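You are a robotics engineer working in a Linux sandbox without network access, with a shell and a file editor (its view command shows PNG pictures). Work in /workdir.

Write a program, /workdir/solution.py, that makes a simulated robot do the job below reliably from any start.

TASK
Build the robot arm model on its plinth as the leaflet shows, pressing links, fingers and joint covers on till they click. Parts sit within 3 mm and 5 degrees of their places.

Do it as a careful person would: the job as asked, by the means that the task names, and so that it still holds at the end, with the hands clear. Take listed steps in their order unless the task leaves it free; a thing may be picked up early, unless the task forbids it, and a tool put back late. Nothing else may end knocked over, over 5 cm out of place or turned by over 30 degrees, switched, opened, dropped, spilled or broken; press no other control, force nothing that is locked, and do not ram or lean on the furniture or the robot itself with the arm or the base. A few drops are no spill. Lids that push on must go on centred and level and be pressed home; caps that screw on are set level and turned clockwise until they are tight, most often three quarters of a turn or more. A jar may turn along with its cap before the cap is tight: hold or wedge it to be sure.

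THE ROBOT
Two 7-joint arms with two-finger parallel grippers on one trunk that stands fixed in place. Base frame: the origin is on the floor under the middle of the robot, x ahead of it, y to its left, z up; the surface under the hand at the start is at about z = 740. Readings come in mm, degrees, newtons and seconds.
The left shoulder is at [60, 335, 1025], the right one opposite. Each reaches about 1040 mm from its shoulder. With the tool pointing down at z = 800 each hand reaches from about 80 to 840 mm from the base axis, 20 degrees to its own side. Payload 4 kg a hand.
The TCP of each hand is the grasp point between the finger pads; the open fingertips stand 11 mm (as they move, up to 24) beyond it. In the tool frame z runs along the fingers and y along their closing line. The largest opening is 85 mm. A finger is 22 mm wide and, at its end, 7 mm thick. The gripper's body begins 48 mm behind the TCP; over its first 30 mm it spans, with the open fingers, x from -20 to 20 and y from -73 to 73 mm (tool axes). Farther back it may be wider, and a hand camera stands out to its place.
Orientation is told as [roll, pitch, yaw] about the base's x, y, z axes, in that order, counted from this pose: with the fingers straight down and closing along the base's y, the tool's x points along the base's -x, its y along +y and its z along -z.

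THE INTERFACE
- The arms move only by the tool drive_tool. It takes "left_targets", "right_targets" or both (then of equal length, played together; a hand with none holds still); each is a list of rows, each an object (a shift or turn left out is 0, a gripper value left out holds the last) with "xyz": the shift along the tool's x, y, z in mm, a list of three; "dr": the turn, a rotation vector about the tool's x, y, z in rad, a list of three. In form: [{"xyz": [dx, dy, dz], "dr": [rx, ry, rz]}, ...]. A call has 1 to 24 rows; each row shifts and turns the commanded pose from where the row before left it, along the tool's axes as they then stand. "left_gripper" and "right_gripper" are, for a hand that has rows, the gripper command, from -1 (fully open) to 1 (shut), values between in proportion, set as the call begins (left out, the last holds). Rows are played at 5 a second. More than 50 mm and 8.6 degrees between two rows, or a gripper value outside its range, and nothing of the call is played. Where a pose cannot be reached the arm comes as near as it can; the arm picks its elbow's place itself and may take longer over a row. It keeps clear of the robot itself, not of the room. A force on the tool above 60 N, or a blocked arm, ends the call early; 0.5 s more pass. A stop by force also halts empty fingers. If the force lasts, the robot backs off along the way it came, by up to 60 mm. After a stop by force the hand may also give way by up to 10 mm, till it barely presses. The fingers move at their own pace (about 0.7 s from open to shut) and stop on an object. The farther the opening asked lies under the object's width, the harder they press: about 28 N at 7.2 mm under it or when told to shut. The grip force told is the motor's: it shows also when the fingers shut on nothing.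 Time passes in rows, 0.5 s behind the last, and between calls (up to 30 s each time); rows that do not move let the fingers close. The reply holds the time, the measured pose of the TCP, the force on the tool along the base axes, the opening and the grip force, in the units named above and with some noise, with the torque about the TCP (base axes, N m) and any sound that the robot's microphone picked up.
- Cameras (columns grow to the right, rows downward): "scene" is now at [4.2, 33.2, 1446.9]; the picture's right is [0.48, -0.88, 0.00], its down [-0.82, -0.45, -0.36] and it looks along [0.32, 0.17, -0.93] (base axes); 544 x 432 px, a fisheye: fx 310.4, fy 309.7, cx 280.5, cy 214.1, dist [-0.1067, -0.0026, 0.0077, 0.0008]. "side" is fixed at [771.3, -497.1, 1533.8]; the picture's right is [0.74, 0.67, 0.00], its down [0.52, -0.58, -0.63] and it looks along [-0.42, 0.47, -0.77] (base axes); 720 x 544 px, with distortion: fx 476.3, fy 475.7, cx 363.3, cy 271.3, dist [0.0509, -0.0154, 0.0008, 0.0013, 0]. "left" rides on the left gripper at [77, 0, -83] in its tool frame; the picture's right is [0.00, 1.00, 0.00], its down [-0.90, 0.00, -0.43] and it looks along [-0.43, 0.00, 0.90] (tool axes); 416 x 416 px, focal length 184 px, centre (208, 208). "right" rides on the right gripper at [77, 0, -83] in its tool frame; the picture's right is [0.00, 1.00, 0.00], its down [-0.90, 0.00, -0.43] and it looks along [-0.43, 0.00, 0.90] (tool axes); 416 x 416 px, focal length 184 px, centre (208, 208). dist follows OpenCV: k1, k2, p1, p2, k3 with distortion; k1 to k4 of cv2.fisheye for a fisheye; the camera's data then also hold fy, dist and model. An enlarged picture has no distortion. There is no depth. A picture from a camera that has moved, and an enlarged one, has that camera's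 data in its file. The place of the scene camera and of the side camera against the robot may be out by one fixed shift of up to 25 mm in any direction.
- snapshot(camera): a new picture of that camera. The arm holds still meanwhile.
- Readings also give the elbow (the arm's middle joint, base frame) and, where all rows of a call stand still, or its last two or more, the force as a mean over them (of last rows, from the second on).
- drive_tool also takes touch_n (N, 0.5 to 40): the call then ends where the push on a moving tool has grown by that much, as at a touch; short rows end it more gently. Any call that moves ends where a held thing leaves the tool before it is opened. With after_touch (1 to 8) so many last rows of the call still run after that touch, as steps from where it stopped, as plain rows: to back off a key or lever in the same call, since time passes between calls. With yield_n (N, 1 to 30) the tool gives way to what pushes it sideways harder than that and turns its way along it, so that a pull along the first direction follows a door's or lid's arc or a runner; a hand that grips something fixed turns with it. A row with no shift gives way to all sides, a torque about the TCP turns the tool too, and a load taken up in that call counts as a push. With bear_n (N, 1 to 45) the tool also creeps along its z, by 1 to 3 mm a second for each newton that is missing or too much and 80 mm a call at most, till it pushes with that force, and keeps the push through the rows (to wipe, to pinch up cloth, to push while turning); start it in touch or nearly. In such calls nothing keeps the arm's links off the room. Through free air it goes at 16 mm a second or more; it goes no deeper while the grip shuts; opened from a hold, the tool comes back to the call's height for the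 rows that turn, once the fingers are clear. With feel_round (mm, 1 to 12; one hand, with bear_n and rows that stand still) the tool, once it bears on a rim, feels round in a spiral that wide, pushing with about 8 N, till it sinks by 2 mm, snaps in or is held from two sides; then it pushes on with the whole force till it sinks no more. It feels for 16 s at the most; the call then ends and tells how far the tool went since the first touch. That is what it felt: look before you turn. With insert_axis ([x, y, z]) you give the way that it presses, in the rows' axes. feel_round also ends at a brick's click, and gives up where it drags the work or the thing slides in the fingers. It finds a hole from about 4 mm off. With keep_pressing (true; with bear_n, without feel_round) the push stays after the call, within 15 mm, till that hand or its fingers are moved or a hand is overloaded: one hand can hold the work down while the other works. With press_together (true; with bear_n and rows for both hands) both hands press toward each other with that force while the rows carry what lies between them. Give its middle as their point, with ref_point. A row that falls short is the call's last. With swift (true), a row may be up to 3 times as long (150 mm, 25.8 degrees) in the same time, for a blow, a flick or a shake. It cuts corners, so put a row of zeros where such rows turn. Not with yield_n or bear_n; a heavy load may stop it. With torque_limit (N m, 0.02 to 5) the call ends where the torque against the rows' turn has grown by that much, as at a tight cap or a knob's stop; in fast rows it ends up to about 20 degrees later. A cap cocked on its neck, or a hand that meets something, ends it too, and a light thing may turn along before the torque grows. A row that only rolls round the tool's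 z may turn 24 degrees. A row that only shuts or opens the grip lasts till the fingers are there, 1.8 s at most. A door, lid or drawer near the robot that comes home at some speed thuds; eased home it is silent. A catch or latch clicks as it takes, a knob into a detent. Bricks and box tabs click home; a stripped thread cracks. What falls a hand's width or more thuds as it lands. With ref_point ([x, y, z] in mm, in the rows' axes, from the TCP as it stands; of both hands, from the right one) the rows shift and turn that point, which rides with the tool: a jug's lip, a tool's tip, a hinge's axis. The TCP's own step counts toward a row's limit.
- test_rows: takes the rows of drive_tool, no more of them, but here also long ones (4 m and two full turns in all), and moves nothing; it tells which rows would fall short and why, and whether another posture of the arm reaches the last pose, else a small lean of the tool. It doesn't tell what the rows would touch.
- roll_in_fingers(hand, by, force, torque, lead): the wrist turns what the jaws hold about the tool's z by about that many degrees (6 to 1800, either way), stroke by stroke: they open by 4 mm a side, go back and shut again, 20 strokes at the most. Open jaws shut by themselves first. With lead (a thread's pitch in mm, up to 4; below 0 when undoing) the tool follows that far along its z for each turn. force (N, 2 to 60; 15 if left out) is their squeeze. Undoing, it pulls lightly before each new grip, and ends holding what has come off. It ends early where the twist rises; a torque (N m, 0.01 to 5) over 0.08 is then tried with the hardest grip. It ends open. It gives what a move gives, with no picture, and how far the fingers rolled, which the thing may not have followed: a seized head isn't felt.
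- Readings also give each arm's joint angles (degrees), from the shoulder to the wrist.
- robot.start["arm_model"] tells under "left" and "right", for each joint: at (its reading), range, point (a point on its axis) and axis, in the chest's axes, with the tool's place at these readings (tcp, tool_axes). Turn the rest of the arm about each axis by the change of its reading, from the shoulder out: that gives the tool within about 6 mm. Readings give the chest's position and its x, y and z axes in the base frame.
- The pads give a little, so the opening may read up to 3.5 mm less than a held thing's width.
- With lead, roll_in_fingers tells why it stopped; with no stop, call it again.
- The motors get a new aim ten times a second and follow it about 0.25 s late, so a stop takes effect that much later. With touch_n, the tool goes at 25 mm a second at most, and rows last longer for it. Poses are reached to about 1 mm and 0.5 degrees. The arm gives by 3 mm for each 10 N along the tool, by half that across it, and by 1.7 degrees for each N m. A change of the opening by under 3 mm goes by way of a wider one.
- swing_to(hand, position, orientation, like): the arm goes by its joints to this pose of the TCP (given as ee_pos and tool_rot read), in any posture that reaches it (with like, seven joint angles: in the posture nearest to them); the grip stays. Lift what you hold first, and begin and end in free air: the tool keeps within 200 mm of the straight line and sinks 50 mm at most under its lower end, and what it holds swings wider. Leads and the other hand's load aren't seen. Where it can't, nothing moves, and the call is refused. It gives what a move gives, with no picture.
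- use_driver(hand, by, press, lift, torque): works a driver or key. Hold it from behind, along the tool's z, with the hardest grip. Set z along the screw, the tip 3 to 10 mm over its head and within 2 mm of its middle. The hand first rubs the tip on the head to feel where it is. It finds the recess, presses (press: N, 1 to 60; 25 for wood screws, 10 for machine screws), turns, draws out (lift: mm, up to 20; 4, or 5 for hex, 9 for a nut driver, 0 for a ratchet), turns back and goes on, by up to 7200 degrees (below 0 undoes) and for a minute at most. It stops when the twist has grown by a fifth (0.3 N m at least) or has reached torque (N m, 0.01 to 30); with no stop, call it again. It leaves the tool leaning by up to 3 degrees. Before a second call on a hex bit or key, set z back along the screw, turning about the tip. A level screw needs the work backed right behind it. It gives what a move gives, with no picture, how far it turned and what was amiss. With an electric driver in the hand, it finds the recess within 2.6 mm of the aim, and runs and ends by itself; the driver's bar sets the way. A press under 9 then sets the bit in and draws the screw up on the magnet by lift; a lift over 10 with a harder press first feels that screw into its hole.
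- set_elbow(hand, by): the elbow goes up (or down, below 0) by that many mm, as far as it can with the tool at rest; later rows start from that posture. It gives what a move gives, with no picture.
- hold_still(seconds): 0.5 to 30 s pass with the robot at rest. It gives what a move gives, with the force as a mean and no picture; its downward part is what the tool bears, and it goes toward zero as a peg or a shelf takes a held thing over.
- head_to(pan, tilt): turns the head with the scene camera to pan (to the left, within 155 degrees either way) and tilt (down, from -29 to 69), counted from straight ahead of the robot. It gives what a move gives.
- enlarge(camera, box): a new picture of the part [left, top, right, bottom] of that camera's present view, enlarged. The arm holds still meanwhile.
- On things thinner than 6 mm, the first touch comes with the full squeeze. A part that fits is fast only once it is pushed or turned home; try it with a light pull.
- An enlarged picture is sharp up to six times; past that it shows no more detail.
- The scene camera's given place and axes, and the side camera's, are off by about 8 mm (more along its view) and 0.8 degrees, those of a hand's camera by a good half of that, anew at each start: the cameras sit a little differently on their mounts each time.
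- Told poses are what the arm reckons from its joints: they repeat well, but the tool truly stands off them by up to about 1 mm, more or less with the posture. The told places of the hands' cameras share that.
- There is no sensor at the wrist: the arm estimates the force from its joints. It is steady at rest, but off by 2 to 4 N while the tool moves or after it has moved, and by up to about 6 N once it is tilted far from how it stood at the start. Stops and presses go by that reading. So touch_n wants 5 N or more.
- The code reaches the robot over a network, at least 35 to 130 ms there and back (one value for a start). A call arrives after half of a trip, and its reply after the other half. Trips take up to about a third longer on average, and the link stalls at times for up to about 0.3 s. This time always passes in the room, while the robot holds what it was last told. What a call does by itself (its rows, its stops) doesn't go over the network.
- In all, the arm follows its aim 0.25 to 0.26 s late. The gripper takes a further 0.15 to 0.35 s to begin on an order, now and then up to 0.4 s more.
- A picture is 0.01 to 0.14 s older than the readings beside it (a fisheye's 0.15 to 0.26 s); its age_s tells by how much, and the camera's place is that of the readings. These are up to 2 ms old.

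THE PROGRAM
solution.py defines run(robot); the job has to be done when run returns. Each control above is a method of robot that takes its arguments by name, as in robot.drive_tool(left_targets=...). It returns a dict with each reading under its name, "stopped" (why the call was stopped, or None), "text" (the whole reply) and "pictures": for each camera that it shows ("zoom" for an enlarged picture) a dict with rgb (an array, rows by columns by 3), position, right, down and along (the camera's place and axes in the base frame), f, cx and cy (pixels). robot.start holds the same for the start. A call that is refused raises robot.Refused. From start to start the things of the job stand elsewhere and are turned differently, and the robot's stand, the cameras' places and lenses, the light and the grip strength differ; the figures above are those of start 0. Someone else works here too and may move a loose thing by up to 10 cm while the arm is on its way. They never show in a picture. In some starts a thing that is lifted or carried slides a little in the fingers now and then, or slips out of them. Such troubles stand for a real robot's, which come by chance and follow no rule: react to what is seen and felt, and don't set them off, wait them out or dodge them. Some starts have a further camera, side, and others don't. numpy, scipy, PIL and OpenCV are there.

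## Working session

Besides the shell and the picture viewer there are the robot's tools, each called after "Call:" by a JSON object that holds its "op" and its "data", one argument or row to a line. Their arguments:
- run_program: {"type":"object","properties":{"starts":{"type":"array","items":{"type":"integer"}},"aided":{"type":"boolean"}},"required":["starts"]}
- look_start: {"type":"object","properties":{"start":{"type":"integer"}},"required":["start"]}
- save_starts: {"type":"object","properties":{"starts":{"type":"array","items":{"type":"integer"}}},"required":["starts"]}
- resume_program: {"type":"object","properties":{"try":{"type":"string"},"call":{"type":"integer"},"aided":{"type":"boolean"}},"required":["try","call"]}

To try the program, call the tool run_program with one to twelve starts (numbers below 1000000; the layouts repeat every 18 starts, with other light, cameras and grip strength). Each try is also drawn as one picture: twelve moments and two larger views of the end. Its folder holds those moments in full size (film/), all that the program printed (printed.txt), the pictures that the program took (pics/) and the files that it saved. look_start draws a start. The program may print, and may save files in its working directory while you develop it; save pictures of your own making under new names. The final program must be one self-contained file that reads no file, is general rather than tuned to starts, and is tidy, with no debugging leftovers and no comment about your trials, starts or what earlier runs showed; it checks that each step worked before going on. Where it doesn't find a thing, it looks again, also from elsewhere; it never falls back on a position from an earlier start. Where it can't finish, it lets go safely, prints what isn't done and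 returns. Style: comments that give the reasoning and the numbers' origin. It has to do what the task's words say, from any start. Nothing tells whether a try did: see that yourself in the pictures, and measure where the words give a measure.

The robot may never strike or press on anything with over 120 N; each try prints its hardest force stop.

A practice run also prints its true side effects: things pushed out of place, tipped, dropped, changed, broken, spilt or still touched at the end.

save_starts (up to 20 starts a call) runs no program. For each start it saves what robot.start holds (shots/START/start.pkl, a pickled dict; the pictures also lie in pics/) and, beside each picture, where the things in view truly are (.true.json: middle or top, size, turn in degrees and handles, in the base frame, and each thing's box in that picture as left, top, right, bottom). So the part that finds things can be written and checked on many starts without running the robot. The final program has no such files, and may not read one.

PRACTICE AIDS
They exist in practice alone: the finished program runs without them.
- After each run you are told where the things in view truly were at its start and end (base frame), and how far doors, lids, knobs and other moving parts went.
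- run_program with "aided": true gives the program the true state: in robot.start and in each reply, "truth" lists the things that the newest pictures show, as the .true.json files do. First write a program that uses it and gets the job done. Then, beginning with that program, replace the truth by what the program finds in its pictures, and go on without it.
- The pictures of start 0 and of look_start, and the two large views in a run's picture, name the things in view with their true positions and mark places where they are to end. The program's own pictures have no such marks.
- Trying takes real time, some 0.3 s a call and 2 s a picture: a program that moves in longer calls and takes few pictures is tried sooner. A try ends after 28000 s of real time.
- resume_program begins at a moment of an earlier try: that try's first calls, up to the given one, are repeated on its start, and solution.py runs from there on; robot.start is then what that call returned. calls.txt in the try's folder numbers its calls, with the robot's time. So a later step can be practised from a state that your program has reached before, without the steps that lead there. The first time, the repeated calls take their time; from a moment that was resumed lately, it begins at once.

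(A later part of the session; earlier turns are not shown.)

```bash
cd /workdir; cat src/c_vision.py src/d_kin.py src/e_arm.py
```

```text
# --------------------------------------------------------------------------------------
# Measuring: a known shape is fitted to the edges in pictures
# --------------------------------------------------------------------------------------

class View:
    """A picture without distortion, and the camera's pose (x right, y down, z along)."""

    def __init__(self, picture, mount_error=np.eye(4), hidden=()):
        axes = np.array([picture["right"], picture["down"], picture["along"]]).T
        self.told = pose(Rotation.from_matrix(axes).as_matrix(), picture["position"])
        self.T = self.told @ mount_error
        self.rgb = np.asarray(picture["rgb"], np.float32)
        self.f = picture["f"]
        self.centre = np.array([picture["cx"], picture["cy"]]) - 0.5    # in array indices
        self.size = np.array(self.rgb.shape[1::-1])
        self.hidden = list(hidden)      # convex pieces (base frame) that cover part of the view

    def project(self, points, T=None):
        v = apply(inv(self.T if T is None else T), points)
        return self.centre + self.f * v[..., :2] / np.maximum(v[..., 2:], 1.0)

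    def rays(self, pixels):
        flat = (np.asarray(pixels, float) - self.centre) / self.f
        return np.concatenate([flat, np.ones_like(flat[..., :1])], -1) @ self.T[:3, :3].T

    def on_level(self, pixels, z):
        rays = self.rays(pixels)
        return self.T[:3, 3] + rays * (z - self.T[2, 3]) / rays[..., 2:]

    def scale(self, point):
        """Pixels to a millimetre at that point."""
        return self.f / max(apply(inv(self.T), point)[2], 1.0)

    def mask(self, pieces, margin=0):
        mask = np.zeros(self.rgb.shape[:2], np.uint8)
        for piece in pieces:
            depth = apply(inv(self.T), piece)[:, 2] - 15        # what is nearer than that is cut off
            front, back = piece[depth > 0, None], piece[depth <= 0]
            if not len(front):
                continue
            share = depth[depth > 0, None] / (depth[depth > 0, None] - depth[depth <= 0])
            cut = np.concatenate([front, front + share[..., None] * (back - front)], 1).reshape(-1, 3)
            corners = cv2.convexHull(np.round(np.clip(self.project(cut), -1e6, 1e6)).astype(np.int32))
            cv2.fillConvexPoly(mask, corners, 1)
            if margin:
                cv2.polylines(mask, [corners], True, 1, 2 * margin + 1)
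        return mask


def sample(picture, pixels):
    """The picture's values at rows of pixels, in batches that OpenCV takes."""
    return np.concatenate([cv2.remap(picture, rows, None, cv2.INTER_LINEAR, borderMode=cv2.BORDER_REPLICATE)
                           for rows in np.array_split(pixels.astype(np.float32), len(pixels) // 30000 + 1)])


def likeness(rgb, colour):
    """0 to 1: how much a pixel has that colour. Ratios of channels hold in shadow too.

    Grey has no such scale: it is only darker and bluer than the table beside it, and not coloured.
    """
    r, g, b = np.moveaxis(rgb, -1, 0)
    if colour == "grey":
        value = rgb.max(-1) + 10
        return (2 * np.clip(np.log((b + 10) / (r + 10)), -0.25, 0.15) - np.log(value)
                - 4 * np.maximum(np.ptp(rgb, axis=-1) / value - 0.17, 0))
    lead = {"green": g - np.maximum(r, 0.8 * b + 0.2 * r),
            "blue": b - np.maximum(r, 0.7 * g + 0.3 * r),
            "orange": np.minimum(r - b, 2 * (r - g)) * 0.6,
            "yellow": np.minimum(np.minimum(r, g) - b, 2 * g - r - b + 10)}[colour]
    return np.clip((lead / (rgb.max(-1) + 12) - 0.08) / 0.17, 0, 1)


def rim_points(view, T, kind, around=()):
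    """Points (in the part's frame) on its outline in the view, and the outward normals there."""
    points, normals = [], []
    for piece in kind.solid:
        pixels = view.project(apply(T, piece))
        ring = cv2.convexHull(pixels.astype(np.float32), returnPoints=False)[:, 0]
        a, b = ring, np.roll(ring, -1)
        side = pixels[b] - pixels[a]
        length = np.linalg.norm(side, axis=1) + 1e-9
        ends = np.cumsum(length)
        spots = np.arange(1, ends[-1], np.clip(ends[-1] / 150, 2, 6))
        k = np.searchsorted(ends, spots)
        share = (1 - (ends[k] - spots) / length[k])[:, None]
        point = piece[a[k]] * (1 - share) + piece[b[k]] * share
        normal = (side / length[:, None])[k] @ np.array([[0, -1], [1, 0]])
        others = [apply(T, other) for other in kind.pieces if other is not piece]
        covered = view.mask([*others, *around, *view.hidden], 3)
        covered[:4], covered[-4:], covered[:, :4], covered[:, -4:] = 1, 1, 1, 1
        u = np.clip(np.round(view.project(apply(T, point))), 0, view.size - 1).astype(int)
        seen = covered[u[:, 1], u[:, 0]] == 0
        points.append(point[seen])
        normals.append(normal[seen])
    return np.vstack(points), np.vstack(normals)


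def find_edges(view, pixels, normals, colour, reach):
    """How far (px) along each normal the part really ends; NaN where no such edge is in reach."""
    step, depth = 0.5, 7        # each side of an edge is averaged over 7 steps of half a pixel
    s = np.arange(-round(reach / step) - depth, round(reach / step) + depth + 1) * step
    line = pixels[:, None] + s[None, :, None] * normals[:, None]
    across = (normals @ np.array([[0, 1], [-1, 0]]))[:, None]
    rgb = np.mean([sample(view.rgb, line + k * across) for k in (-1.5, 0, 1.5)], 0)
    total = np.cumsum(likeness(rgb, colour), 1) / depth
    fall = 2 * total[:, depth:-depth] - total[:, :-2 * depth] - total[:, 2 * depth:]
    if colour == "grey":        # on the plinth, a cover may be the lighter one
        fall = np.maximum(fall, -0.6 * fall)
    rows = np.arange(len(pixels))
    best = np.argmax(fall - 0.25 * np.abs(s[depth:-depth]) / max(reach, 3), 1)
    clear = fall[rows, best] > (0.2 if colour == "grey" else 0.35)
    # The colour ratio tells which edge it is, the steepest change next to it tells where.
    slope = np.linalg.norm(rgb[:, 2:] - rgb[:, :-2], axis=2)
    near = best[:, None] + depth - 1 + np.arange(-4, 5)
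    peak = near[rows, np.argmax(slope[rows[:, None], near], 1)]
    before, at, after = (slope[rows, peak + k] for k in (-1, 0, 1))
    fine = np.clip(0.5 * (before - after) / np.minimum(before - 2 * at + after, -1e-6), -1, 1)
    found = s[peak + 1] + fine * step
    spot = pixels + found[:, None] * normals
    clear &= np.all((spot > 2) & (spot < view.size - 3), 1)
    return np.where(clear, found, np.nan)


def match(view, T, kind, reach_mm, around=()):
    """Rim points with the edge pixels found for them, and how many points were tried."""
    points, normals = rim_points(view, T, kind, around)
    if not len(points):
        return points, normals, normals, 0
    pixels = view.project(apply(T, points))
    reach = max(2.0, reach_mm * view.scale(apply(T, kind.middle)))
    off = find_edges(view, pixels, normals, kind.colour, reach)
    ok = np.isfinite(off)
    return points[ok], normals[ok], (pixels + off[:, None] * normals)[ok], len(points)


def solve_robustly(misses, d, spread, cut):
    """Gauss-Newton on misses(d) in px, with Tukey's weights; d has the given prior spread."""
    nudge = np.diag(spread) * 1e-3
    for _ in range(4):
        miss = misses(d)
        J = np.array([misses(d + n) - miss for n in nudge]).T * 1e3
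        weight = np.clip(1 - (miss / cut) ** 2, 0, 1) ** 2 / (0.5 * cut) ** 2
        normal = J.T @ (J * weight[:, None]) + np.eye(len(d))
        d = d - spread * np.linalg.solve(normal, J.T @ (weight * miss) + d / spread)
    return d


def spread_of(shifts, turns):
    return np.r_[np.broadcast_to(shifts, 3), np.radians(np.broadcast_to(turns, 3))]


def fit(parts, guess, views, spread, reach=5.0, around=(), prior=None):
    """The pose of a rigid group of parts, and the share of its visible rim that lies on an edge.

    spread tells how far the pose may be from the prior (else the guess), along and about the
    group's own axes; around are other pieces, over which the rim is not used.
    """
    prior = guess if prior is None else prior
    d = to_six(inv(prior) @ guess)
    scale = max(view.scale(apply(guess, parts[-1].middle())) for view in views)
    for mm in [*np.geomspace(reach, 0.6, 5), 0.5]:
        T, found = prior @ from_six(d), []
        for view, part in itertools.product(views, parts):
            others = [apply(T, piece) for other in parts if other is not part for piece in other.pieces()]
            points, *rest = match(view, T @ part.T, part.kind, mm, [*around, *others])
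            found.append((view, apply(part.T, points), *rest))
        if sum(len(m[1]) for m in found) < 12:
            return guess, 0.0

        def misses(d):
            T = prior @ from_six(d)
            return np.concatenate([np.sum((view.project(apply(T, points)) - edges) * normals, 1)
                                   for view, points, normals, edges, _ in found])

        d = solve_robustly(misses, d, spread, max(1.2, 1.3 * mm * scale * min(1, mm)))
    close = np.abs(misses(d)) < max(0.8, 0.25 * scale)
    return prior @ from_six(d), close.sum() / max(sum(m[4] for m in found), 40)

# --------------------------------------------------------------------------------------
# The arms' kinematics
# --------------------------------------------------------------------------------------

class Chain:
    """One arm's joints, from robot.start["arm_model"]."""

    MARGIN = np.array([15, 8, 15, 5, 20, 8, 14])   # degrees kept from the joints' ends

    def __init__(self, model, chest):
        self.at = np.array(model["at"])
        self.range = np.array(model["range"])
        self.points = apply(chest, model["point"])
        self.axes = unit(np.array(model["axis"]) @ chest[:3, :3].T)
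        self.tool = chest @ pose(Rotation.from_matrix(np.array(model["tool_axes"]).T).as_matrix(),
                                 model["tcp"])
        self.shoulder = self.points[1]
        self.side = np.sign(self.shoulder[1])
        self.wrist = apply(inv(self.tool), self.points[5])
        self.span = np.linalg.norm(self.points[[3, 5]] - self.points[[1, 3]], axis=1)

    def forward(self, q):
        """The tool's pose, and a point on each joint's axis and that axis."""
        R, t = np.eye(3), np.zeros(3)
        points, axes = np.empty((7, 3)), np.empty((7, 3))
        for j, angle in enumerate(np.radians(q - self.at)):
            points[j], axes[j] = R @ self.points[j] + t, R @ self.axes[j]
            R = R @ cv2.Rodrigues(self.axes[j] * angle)[0]
            t = points[j] - R @ self.points[j]
        return pose(R, t) @ self.tool, points, axes

    def refine(self, goal, q):
        """Newton steps from q to the goal; joint 3, which sets the elbow, stays."""
        q, free = np.array(q, float), [0, 1, 3, 4, 5, 6]
        for _ in range(30):
            T, points, axes = self.forward(q)
            error = np.r_[(goal[:3, 3] - T[:3, 3]) / 300, rotvec(goal @ inv(T))]
            if np.abs(error).max() < 1e-3:
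                return q
            J = np.hstack([np.cross(axes, T[:3, 3] - points) / 300, axes]).T[:, free]
            step = np.degrees(J.T @ np.linalg.solve(J @ J.T + 1e-3 * np.eye(6), error))
            q[free] += step * min(1, 30 / np.abs(step).max())
        return None

    def within(self, q, share=1.0):
        """Whether the joints keep that share of their margins."""
        margin = share * self.MARGIN
        return bool(np.all((q > self.range[:, 0] + margin) & (q < self.range[:, 1] - margin)))

    def solve(self, goal):
        """Joint angles for the pose with the elbow high and outward, or None.

        The wrist is bent the way it is at the start, so no move has to pass its straight posture.
        """
        to_wrist = apply(goal, self.wrist) - self.shoulder
        upper, lower = self.span
        bend = (to_wrist @ to_wrist - upper ** 2 - lower ** 2) / (2 * upper * lower)
        if not np.cos(np.radians(self.range[3, 1] - self.MARGIN[3])) < bend < np.cos(np.radians(25)):
            return None
        bearing = -self.side * np.degrees(np.arctan2(to_wrist[1], to_wrist[0]))
        for elbow in (-45, -62, -20, -78, 5):
            q = np.array([bearing + elbow / 2, 45, elbow, np.degrees(np.arccos(bend)), 20, 60, 0])
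            T, _, axes = self.forward(q)
            q[6] += np.degrees(rotvec(goal @ inv(T)) @ axes[6])
            q = self.refine(goal, q)
            if q is None:
                continue
            if q[5] < 0:
                q = np.r_[q[:4], q[4] + 180, -q[5], q[6] + 180]
            q = (q + 180) % 360 - 180
            if q[5] > 18 and self.within(q):
                return q
        return None

# --------------------------------------------------------------------------------------
# Moving an arm and using its camera
# --------------------------------------------------------------------------------------

class Arm:
    def __init__(self, rig, name):
        self.rig, self.name = rig, name
        start = rig.robot.start
        self.chain = Chain(start["arm_model"][name],
                           pose(np.array(start["chest axes"]).T, start["chest position"]))
        self.aim = self.now()           # the commanded pose, which the rows count from
        self.lens = View(start["pictures"][name])
        self.mount = inv(self.now()) @ self.lens.told
        self.mount_error = np.eye(4)
        self.load = None                # the part it holds, as a Thing in the tool frame
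        self.hold = None                # and how it holds it

    def read(self, what):
        return np.array(self.rig.reading[f"{self.name}_{what}"], float)

    def now(self):
        return tool_pose(self.read("ee_pos"), self.read("tool_rot"))

    def joints(self):
        return self.read("joint angles")

    def force(self):
        return self.read("force")

    def opening(self):
        return float(self.read("grip_width"))

    def camera(self):
        """The camera's pose in the tool frame."""
        return self.mount @ self.mount_error

    def drive(self, rows, opening=None, **options):
        if opening is not None:
            options[f"{self.name}_gripper"] = float(1 - 2 * np.clip(opening, 0, 85) / 85)
        return self.rig.call("drive_tool", **{f"{self.name}_targets": rows}, **options)

    def move(self, *goals, step=40.0, rest=0, opening=None, **options):
        """Straight lines through the goals, step mm a row. Returns why it stopped, or None."""
        poses = [self.aim]
        for goal in goals:
            start = poses[-1]
            d = to_six(inv(start) @ goal)
            n = max(1, int(np.ceil(np.linalg.norm(d[:3]) / step)), int(np.ceil(apart(start, goal)[1] / 8)))
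            poses += [start @ from_six(d * k / n) for k in range(1, n + 1)]
        poses += [poses[-1]] * rest
        rows = [to_six(inv(a) @ b) for a, b in zip(poses, poses[1:])]
        rows = [{"xyz": d[:3].tolist(), "dr": d[3:].tolist()} for d in rows]
        for k in range(0, len(rows), 24):
            reply = self.drive(rows[k:k + 24], opening, **options)
            self.aim = poses[min(k + 24, len(rows))]
            if reply["stopped"] or "out of reach" in reply["text"]:
                self.aim = self.now()
                return reply["stopped"] or "out of reach"
        return None

    def go(self, *goals, **options):
        """A move through free air, where any stop is trouble."""
        stop = self.move(*goals, **options)
        if stop:
            raise Trouble(f"{self.name} arm: {stop}")

    def settle(self, goal, within=0.35, step=40.0):
        """Goes to the goal and takes out what the joints' friction leaves over."""
        self.go(goal, rest=2, step=step)
        for _ in range(4):
            distance, angle = apart(self.now(), goal)
            if distance < within and angle < within:
                break
            self.go(self.aim @ inv(self.now()) @ goal, rest=2)

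    def grip(self, opening):
        self.move(self.aim, opening=opening)

    def swing(self, q):
        """Goes to these joint angles; by rows along the same way if the robot will not swing."""
        goal = self.chain.forward(q)[0]
        rpy = Rotation.from_matrix(goal[:3, :3] @ TOOL_DOWN).as_euler("xyz", degrees=True)
        try:
            stop = self.rig.call("swing_to", hand=self.name, position=goal[:3, 3].tolist(),
                                 orientation=rpy.tolist(), like=np.asarray(q).tolist())["stopped"]
            self.aim = self.now() if stop else goal
        except self.rig.robot.Refused:
            stop = self.move(*(self.chain.forward(k)[0] for k in np.linspace(self.joints(), q, 9)[1:]))
        if stop:
            raise Trouble(f"{self.name} arm: {stop}")

    def view(self, points=None, margin=8.0):
        """A picture: the whole view, or enlarged round these points and so many mm more."""
        if points is None:
            picture = self.rig.call("snapshot", camera=self.name)["pictures"][self.name]
        else:
            T, full = self.now() @ self.camera(), self.lens.size[0]
            pixels = np.clip(self.lens.project(points, T), 0, full)
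            low, high = pixels.min(0), pixels.max(0)
            room = margin * self.lens.f / max(apply(inv(T), points)[:, 2].mean(), 50)
            half = np.clip((high - low).max() / 2 + room, full / 12, full / 2)      # six times at most
            centre = np.clip((low + high) / 2, half, full - half)
            window = np.r_[centre - half, centre + half].tolist()
            picture = self.rig.call("enlarge", camera=self.name, box=window)["pictures"]["zoom"]
        hidden = [apply(self.now(), box(*ranges)) for ranges in finger_boxes(self.opening())]
        return View(picture, self.mount_error, hidden)


class Rig:
    """The robot with its latest readings."""

    def __init__(self, robot):
        self.robot, self.reading, self.heard = robot, dict(robot.start), ""
        self.left, self.right = Arm(self, "left"), Arm(self, "right")

    def call(self, control, **arguments):
        reply = getattr(self.robot, control)(**arguments)
        self.reading.update(reply)
        self.heard += " " + str(reply.get("heard") or "")
        return reply
```

```bash
cd /workdir; cat src/f_room.py src/g_find.py
```

```text
# --------------------------------------------------------------------------------------
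# The room: what is where, and ways for an arm that touch nothing
# --------------------------------------------------------------------------------------

class Room:
    def __init__(self):
        self.level = 740.0          # the table's height as the task gives it; measured later
        self.outline = None         # the table's top
        self.tall = []              # the corners of tall things that are no part of the kit
        self.low = []               # and of low ones
        self.loose = []             # the parts that lie about
        self.lost_at = np.zeros(3)  # where a part was last had or seen before it went missing
        self.plinth = None
        self.built = []             # the steps that are done
        self.reserved = []          # the things that will stand where the model is built

    def placed(self, step):
        return Thing(step.kind, self.plinth.T @ step.seat)

    def model(self):
        return [self.plinth, *map(self.placed, self.built)] if self.plinth else []

    def things(self, but=()):
        return [thing for thing in self.loose + self.model() if thing not in but]

    def pieces(self, but=()):
        return [piece for thing in self.things(but) for piece in thing.pieces()]

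    def points(self, but=()):
        return np.vstack([np.zeros((1, 3)), *(thing.points() for thing in self.things(but)),
                          *map(skin, self.tall + self.low)])

    def missing(self):
        """The kinds of the parts that are neither built in nor known to lie somewhere."""
        kinds = [step.kind for step in STEPS if step not in self.built]
        for thing in self.loose:
            kinds.remove(thing.kind)
        return kinds

    def add(self, thing):
        if thing.kind is PLINTH:
            self.plinth = thing
        else:
            self.loose.append(thing)

    def forget(self, thing):
        self.lost_at = thing.middle()
        if thing is self.plinth:
            self.plinth = None
        else:
            self.loose.remove(thing)

    def lies_flat(self, thing):
        return thing.tilt() < 5 and abs(thing.T[2, 3] - self.level) < 4

    def floor(self, points):
        """The height of the plinth's top or else the table's at these points."""
        if self.plinth is None:
            return self.level
        over = np.all(np.abs(apply(inv(self.plinth.T), points)[..., :2]) < (75, 56), axis=-1)
        return self.level + PLINTH.thick * over

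    def inside(self, point):
        """How far a point is from the table's edge; below 0 it is off the table."""
        return cv2.pointPolygonTest(self.outline, (float(point[0]), float(point[1])), True)


def skin(corners, gap=12.0):
    """Points at most about gap mm apart over the convex hull of the corners."""
    points = []
    for a, b, c in corners[ConvexHull(corners).simplices]:
        n = int(np.linalg.norm([a - b, b - c, c - a], axis=1).max() / gap) + 1
        i, j = np.triu_indices(n + 1)
        points.append(a + np.outer(i, b - a) / n + np.outer(n - j, c - a) / n)
    points = np.vstack(points)
    return points[np.unique(np.round(points / (0.7 * gap)), axis=0, return_index=True)[1]]


def to_segment(points, a, b):
    along = np.clip((points - a) @ (b - a) / ((b - a) @ (b - a)), 0, 1)
    return np.linalg.norm(points - a - along[:, None] * (b - a), axis=1)


def limbs(chain, q):
    """The tool's pose, and the ends and the radius of each limb."""
    T, joints, _ = chain.forward(q)
    ends = [apply(T, (0, 0, -185)), joints[5], joints[3], joints[1]]
    return T, list(zip(ends, ends[1:], LIMBS))


def balls(arm, q):
    """Balls (x, y, z, radius) that together hold an arm at these joint angles, with its load."""
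    T, parts = limbs(arm.chain, q)
    found = [np.c_[np.linspace(a, b, 12), np.full(12, radius + 3)] for a, b, radius in parts]
    for ranges in np.vstack([finger_boxes(arm.opening()), HAND]):
        grid = box(*(np.linspace(a, b, int((b - a) / 22) + 2) for a, b in ranges))
        found.append(np.c_[apply(T, grid), np.full(len(grid), 3)])
    if arm.load:
        points = apply(T, arm.load.points()[::3])
        found.append(np.c_[points, np.zeros(len(points))])
    return np.vstack(found)


class Space:
    """The free space for one arm, as things stand now."""

    def __init__(self, room, arm, but=(), more=(), alone=False):
        """Leaves out the things in but, adds those in more; if alone, the other arm is left out."""
        self.room, self.arm, self.chain = room, arm, arm.chain
        points = np.vstack([room.points(but), *(thing.points() for thing in more)])
        self.balls = np.c_[points, np.zeros(len(points))]
        if not alone:
            other = arm.rig.left if arm is arm.rig.right else arm.rig.right
            self.balls = np.vstack([self.balls, balls(other, other.joints())])
        self.tree = cKDTree(self.balls[:, :3])

    def gap(self, q, opening, load=None, at_table=False):
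        """The least distance (mm) from the arm to anything; at_table, the table is no
        obstacle to the pads, nor to the rest of the hand while that stays 4 mm over it."""
        T, parts = limbs(self.chain, q)
        points, radii = self.balls[:, :3], self.balls[:, 3]
        local = apply(inv(T), points)
        near = np.linalg.norm(local - (0, 0, -80), axis=1) < 260
        gaps = [100.0, *(from_hand(local[near], opening) - radii[near])]
        heights = undersides(T, opening) - self.room.level
        gaps += list(heights[2:][heights[2:] < 4] - 4 if at_table else heights)
        for a, b, radius in parts:
            gaps += [np.min(to_segment(points, a, b) - radii) - radius,
                     min(a[2], b[2]) - radius - self.room.level]
        if load:
            held = apply(T @ load.T, load.kind.points[::3])
            distance, nearest = self.tree.query(held)
            gaps += [np.min(distance - radii[nearest]), held[:, 2].min() - self.room.level]
        return min(gaps)

    def reach(self, goal, opening, least, **options):
        """Joint angles for the pose if the arm keeps that far from everything there, else None."""
        q = self.chain.solve(goal)
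        return q if q is not None and self.gap(q, opening, **options) >= least else None

    def free(self, a, b, least):
        """Whether the straight way between two postures keeps that gap, and a load over the table."""
        lever = np.array([950, 950, 650, 700, 400, 400, 150])       # mm from each axis, at most
        length, load = np.abs(np.radians(b - a)) @ lever, self.arm.load
        edge = [self.room.inside(self.chain.forward(q)[0][:3, 3]) for q in (a, b)] if load else []
        done = 0.0
        while done < length:
            q = a + (b - a) * done / length
            gap = self.gap(q, self.arm.opening(), load)
            if gap < least:
                return False
            if load and self.room.inside(self.chain.forward(q)[0][:3, 3]) < min(*edge, 60) - 10:
                return False
            done += gap - least + 10
        return True

    def link(self, a, b, least, bow=0):
        """Postures that lead from a to b, or None: by the joints' straight way, or else by the
        tool's, which may bow so many mm toward the robot."""
        if self.free(a, b, least):
            return [b]
        start, end = (self.chain.forward(q)[0][:3, 3] for q in (a, b))
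        way = [a]
        for share in (0.25, 0.5, 0.75):
            q = a + (b - a) * share
            place = start + (end - start) * share - 4 * share * (1 - share) * bow * X
            q = self.chain.refine(pose(self.chain.forward(q)[0][:3, :3], place), q)
            if q is None or not self.chain.within(q, 0.5) or not self.free(way[-1], q, least):
                return None
            way.append(q)
        return way[1:] + [b] if self.free(way[-1], b, least) else None

    def route(self, end):
        """Postures that lead to the end: direct if that is free, else up and over."""
        start = self.arm.joints()
        least = min(18, *(self.gap(q, self.arm.opening(), self.arm.load) - 3 for q in (start, end)))

        def ways_out(q):
            T = self.chain.forward(q)[0]
            yield q
            for up, back in ((50, 0), (50, 60), (130, 0), (130, 90), (230, 40)):
                k = self.chain.refine(shift(0, 0, up) @ T @ shift(0, 0, -back), q)
                if k is not None and self.chain.within(k, 0.5) and self.free(q, k, least):
                    yield k

        # A load is rather taken round the model than over it.
        for bow in (0, 70, 140, 210) if self.arm.load else (0,):
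            if way := self.link(start, end, least, bow):
                return way
        pairs = sorted(itertools.product(enumerate(ways_out(start)), enumerate(ways_out(end))),
                       key=lambda pair: pair[0][0] + pair[1][0])
        for (i, a), (j, b) in pairs:
            if way := self.link(a, b, least):
                return [a] * (i > 0) + way + [end] * (j > 0)
        for x, y in ((420, 150), (420, 300), (420, 0), (560, 200)):
            via = self.chain.solve(tool_pose((x, y * self.chain.side, self.room.level + 320), (0, 0, 180)))
            if via is None:
                continue
            for via[6] in np.linspace(start[6], end[6], 3):
                there = next(([a] * (i > 0) + way for (i, a), (j, _) in pairs
                              if j == 0 and (way := self.link(a, via.copy(), least))), None)
                on = there and next((way + [end] * (j > 0) for (i, _), (j, b) in pairs
                                     if i == 0 and (way := self.link(via, b, least))), None)
                if on:
                    return there + on
        raise Trouble(f"no free way for the {self.arm.name} arm")

    def travel(self, goal, q=None):
        """Brings the tool to the goal through free air."""
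        q = self.chain.solve(goal) if q is None else q
        if q is None:
            raise Trouble(f"a pose is out of the {self.arm.name} arm's reach")
        here = self.arm.joints()
        for there in self.route(q):
            # In short swings the robot has no cause to leave the way that was checked.
            n = int(np.abs(there - here)[:6].max() / 50) + 1
            for k in np.linspace(here, there, n + 1)[1:]:
                self.arm.swing(k)
            here = there
        self.arm.aim = self.chain.forward(q)[0]


# --------------------------------------------------------------------------------------
# Finding things in pictures
# --------------------------------------------------------------------------------------

def top_view(tiles, offset):
    """Joins pictures from one place into one that looks straight down, a pixel to about a mm."""
    eye = np.array(tiles[0]["position"])
    top = View({"rgb": np.zeros((950, 1250, 3)), "position": eye, "right": -Y, "down": -X,
                "along": -Z, "f": 720.0, "cx": 550.0, "cy": 1050.0})
    far = eye + 500 * top.rays(np.stack(np.meshgrid(*map(np.arange, top.size)), -1))
    best = np.zeros(top.rgb.shape[:2])
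    for tile in map(View, tiles):
        pixels = tile.project(far)
        depth = np.minimum(pixels, tile.size - 1 - pixels).min(-1)      # from the tile's border
        top.rgb[depth > best] = sample(tile.rgb, pixels)[depth > best]
        best = np.maximum(best, depth)
    top.T = shift(offset) @ top.told
    return top


def blobs(mask, least):
    """The connected patches of a mask with at least so many pixels, as (column, row) lists."""
    n, labels, stats, _ = cv2.connectedComponentsWithStats(mask.astype(np.uint8))
    for k in np.flatnonzero(stats[1:, cv2.CC_STAT_AREA] >= least) + 1:
        x, y, w, h = stats[k, :4]
        yield np.argwhere(labels[y:y + h, x:x + w] == k)[:, ::-1] + (x, y)


def disc(size):
    return cv2.getStructuringElement(cv2.MORPH_ELLIPSE, (int(size) | 1,) * 2)


def colour_mask(view, colour, scale):
    """The pixels of that colour; scale is pixels to a mm. Grey is what is greyer than its surround."""
    like = likeness(cv2.GaussianBlur(view.rgb, (0, 0), max(0.6, 0.4 * scale)), colour)
    if colour == "grey":
        mask = like > cv2.morphologyEx(like, cv2.MORPH_OPEN, np.ones((int(50 * scale) | 1,) * 2)) + 0.3
    else:
        mask = like > 0.5
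    if colour == "yellow":      # closes the lettering
        mask = cv2.morphologyEx(mask.astype(np.uint8), cv2.MORPH_CLOSE, disc(5 * scale))
    return cv2.morphologyEx(mask.astype(np.uint8), cv2.MORPH_OPEN, disc(max(3, 2.5 * scale)))


def rim_votes(view, like, kind, R, centres):
    """For a cover turned by R at each centre: the share of its outline that is on a sharp edge in
    the picture like. A shadow may be as dark as a cover, but its edge is soft."""
    outward, axis = circle(0, 0, 1, 24) @ R[:, :2].T, R[:, 2]
    sight = centres - view.T[:3, 3]
    end = -np.sign((sight @ axis)[:, None] * (sight @ outward.T))[..., None] * axis      # face or back
    rim = centres[:, None] + kind.radius * outward + 4.8 * end
    pixels = view.project(rim)
    mm = view.project(rim + outward + 0.6 * end) - pixels
    a, b, c, d = (sample(like, pixels + k * mm) for k in (-3.6, -1.2, 1.2, 3.6))
    return np.clip((np.maximum(b - c, 0.6 * (c - b)) - 0.5 * np.abs(a - b + c - d)) / 0.2, 0, 1).mean(1)


def cover_guesses(views, kinds, spots, turns, least, apart_mm):
    """The covers, turned in one of these ways over one of these spots, that most of a rim votes for."""
    if not len(spots) or not kinds:
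        return
    likes = [likeness(cv2.GaussianBlur(view.rgb, (0, 0), max(0.6, 0.3 * view.scale(spots[0]))), "grey")
             for view in views]
    covers = [Thing(kind, shift(-apply(R, kind.middle) * (1, 1, 0) - apply(R, kind.corners)[:, 2].min() * Z) @ R)
              for kind in kinds for R in turns]
    votes = np.array([np.mean([rim_votes(view, like, cover.kind, cover.T[:3, :3], spots + cover.middle())
                               for view, like in zip(views, likes)], 0) for cover in covers])
    while votes.max() > least:
        which, k = np.unravel_index(np.argmax(votes), votes.shape)
        votes[:, np.linalg.norm(spots - spots[k], axis=1) < apart_mm] = 0
        yield Thing(covers[which].kind, shift(spots[k]) @ covers[which].T)


def dark_spots(view, level, visible):
    """Points of the table, 1.3 mm apart, over which something dark is seen."""
    scale = view.f / abs(view.T[2, 3] - level)
    core = cv2.erode(colour_mask(view, "grey", scale) & visible, np.ones((int(7 * scale) | 1,) * 2))
    step = max(1, int(1.3 * scale))
    pixels = np.argwhere(core[::step, ::step])[:, ::-1] * step
    return view.on_level(pixels[view.rays(pixels)[:, 2] < -0.3], level + SMALL.middle[2]) - SMALL.middle


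def overlap(view, blob, T, kind, visible):
    """Moves the pose level till the part's silhouette is centred on the blob; and how alike they are."""
    reach = int(2.5 * kind.radius * view.scale(apply(T, kind.middle)))
    (left, top), (right, bottom) = np.maximum(blob.min(0) - reach, 0), blob.max(0) + reach
    visible, height = visible[top:bottom, left:right], apply(T, kind.middle)[2]
    for _ in range(3):
        drawn = np.zeros_like(visible)
        for piece in kind.pieces:
            outline = np.round(view.project(apply(T, piece)) - (left, top)).astype(np.int32)
            cv2.fillConvexPoly(drawn, cv2.convexHull(outline), 1)
        moments = cv2.moments(drawn & visible)
        if not moments["m00"]:
            return T, 0.0
        centre = np.array([moments["m10"], moments["m01"]]) / moments["m00"] + (left, top)
        T = shift(view.on_level(blob.mean(0), height) - view.on_level(centre, height)) @ T
    common = drawn[blob[:, 1] - top, blob[:, 0] - left].sum()
    return T, common / (len(blob) + moments["m00"] - common)


def sightings(view, kinds, level, around=()):
    """The parts of these kinds that lie at that level in the view, as (score, Thing), best first."""
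    scale = view.f / abs(view.T[2, 3] - level)
    visible = 1 - view.mask([*view.hidden, *around], 1)
    spread, found = spread_of((5, 5, 0.5), (0.2, 0.2, 8)), []
    colours = {kind.colour for kind in kinds}
    if "grey" in colours:
        for cover in cover_guesses([view], COVERS, dark_spots(view, level, visible), [np.eye(4)], 0.55, 24):
            cover.T, score = fit([Thing(cover.kind)], cover.T, [view], spread, 2.0, around)
            found.append((score - 0.25, cover))
    for colour in colours - {"grey"}:
        for blob in blobs(colour_mask(view, colour, scale) & visible, 100 * scale ** 2):
            if view.rays(blob.mean(0))[2] > -0.3:       # too near the horizon to be on the table
                continue
            rated = []
            for kind in (kind for kind in kinds if kind.colour == colour):
                spot = shift(view.on_level(blob.mean(0), level + kind.middle[2]))
                poses = [spot @ turn(Z, yaw) @ shift(-kind.middle) for yaw in range(0, 360, 10)]
                if not 0.55 < len(blob) / (view.mask(Thing(kind, poses[0]).pieces()).sum() + 1) < 1.7:
                    continue
                tried = sorted((overlap(view, blob, T, kind, visible) for T in poses), key=lambda t: -t[1])
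                end_for_end = [t for t in tried if apart(t[0], tried[0][0])[1] > 50]
                for T, alike in tried[:1] + end_for_end[:1]:
                    if alike > 0.6:
                        T, score = fit([Thing(kind)], T, [view], spread, 4.0, around)
                        rated.append((score + overlap(view, blob, T, kind, visible)[1] - 1, Thing(kind, T)))
            found += sorted(rated, key=lambda pair: -pair[0])[:1]
    return sorted((pair for pair in found if pair[0] > 0.3), key=lambda pair: -pair[0])


def plinth_sightings(view, level, around=(), like=None):
    """The poses of the plinth that go with the labels in the view.

    A label looks the same end for end. It is taken as turned like the given pose, or else so
    that the plinth's dark top lies behind it.
    """
    for _, label in sightings(view, [LABEL], level, around):
        both = [label.T, label.T @ shift(LABEL.middle) @ turn(Z, 180) @ shift(-LABEL.middle)]
        top = box((-65, -45, 45, 65), (-15, 10, 40), (PLINTH.thick,))
        values = [sample(view.rgb, view.project(apply(T, top))[None]).max(-1).mean() for T in both]
        if like is not None:
            yield min(both, key=lambda T: apart(T, like)[1])
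        elif min(values) < 0.8 * max(values):
            yield both[np.argmin(values)]


def table_outline(view, level):
    """The hull of the big bright patch, which is the table."""
    value = cv2.GaussianBlur(view.rgb, (0, 0), 2).min(-1).astype(np.uint8)
    limit = cv2.threshold(value[value > 0], 0, 255, cv2.THRESH_OTSU)[0]
    bright = cv2.morphologyEx((value > limit).astype(np.uint8), cv2.MORPH_OPEN, disc(21))
    patch = hull(max(blobs(bright, 1), key=len))
    return hull(view.on_level(patch, level)[:, :2]).astype(np.float32)


def stereo_points(views):
    """Points in space, from corners that are followed through views a few cm apart."""
    greys = [view.rgb.mean(-1).astype(np.uint8) for view in views]
    pixels = [cv2.goodFeaturesToTrack(greys[0], 900, 0.01, 3, mask=1 - views[0].mask(views[0].hidden, 6))]
    for a, b in zip(greys, greys[1:]):
        pixels.append(cv2.calcOpticalFlowPyrLK(a, b, pixels[-1], None, winSize=(11, 11), maxLevel=3)[0])
    pixels = [p[:, 0] for p in pixels]
    rays = [unit(view.rays(p)) for view, p in zip(views, pixels)]
    across = [np.eye(3) - r[:, :, None] * r[:, None] for r in rays]
    eyes = sum(A @ view.T[:3, 3] for A, view in zip(across, views))
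    points = np.linalg.solve(sum(across) + 1e-9 * np.eye(3), eyes[..., None])[..., 0]
    miss = np.max([np.linalg.norm(view.project(points) - p, axis=1) for view, p in zip(views, pixels)], 0)
    return points[miss < 0.6]


def tall_things(points, level):
    """The corners of a leaning box, filled down to the table, round each tall cluster of points."""
    points = points[(points[:, 2] > level + 50) & (np.linalg.norm(points[:, :2], axis=1) < 1250)]
    if len(points) < 20:
        return []
    points = points[cKDTree(points).query(points, 4)[0][:, 3] < 35]      # stray matches stand alone
    groups = fcluster(linkage(points), 70, "distance") if len(points) > 1 else np.zeros(len(points))
    found = []
    for cluster in (points[groups == k] for k in np.unique(groups)):
        if len(cluster) < 20 or np.percentile(cluster[:, 2], 90) < level + 100:
            continue
        normal = np.linalg.svd(cluster - cluster.mean(0), full_matrices=False)[2][2]
        along = unit(np.cross(Z, normal))
        up = np.cross(normal, along)
        axes = np.array([along, up * np.sign(up[2]), normal])
        local = cluster @ axes.T
        blank = 14          # the margin of a sheet shows no corners
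        corners = box(np.percentile(local[:, 0], (1, 99)) + (-blank, blank),
                      [np.percentile(local[:, 1], 99.5) + 2 * blank],
                      np.percentile(local[:, 2], (15, 85))) @ axes
        foot = corners - np.outer(corners[:, 2] - level, axes[1] / max(axes[1, 2], 0.7))
        found.append(np.vstack([corners, foot, corners * (1, 1, 0) + level * Z]))
    return found


def low_things(view, level, around):
    """The corners of a prism round each coloured patch that is too big for a part, such as cloth."""
    rgb = cv2.GaussianBlur(view.rgb, (0, 0), 2)
    coloured = (np.ptp(rgb, axis=2) > 0.35 * rgb.max(-1) + 10) & (view.mask(around, 10) == 0)
    found = []
    for blob in blobs(cv2.morphologyEx(coloured.astype(np.uint8), cv2.MORPH_OPEN, disc(7)), 9000):
        rim = view.on_level(hull(blob), level + 15)[:, :2]
        middle = rim.mean(0)
        # Heaped cloth: thin at its rim, and up to 6 cm high farther in.
        found.append(np.vstack([np.c_[middle + (rim - middle) * size, np.full(len(rim), level + height)]
                                for size, height in ((1, 0), (1, 25), (0.75, 60))]))
    return found
```

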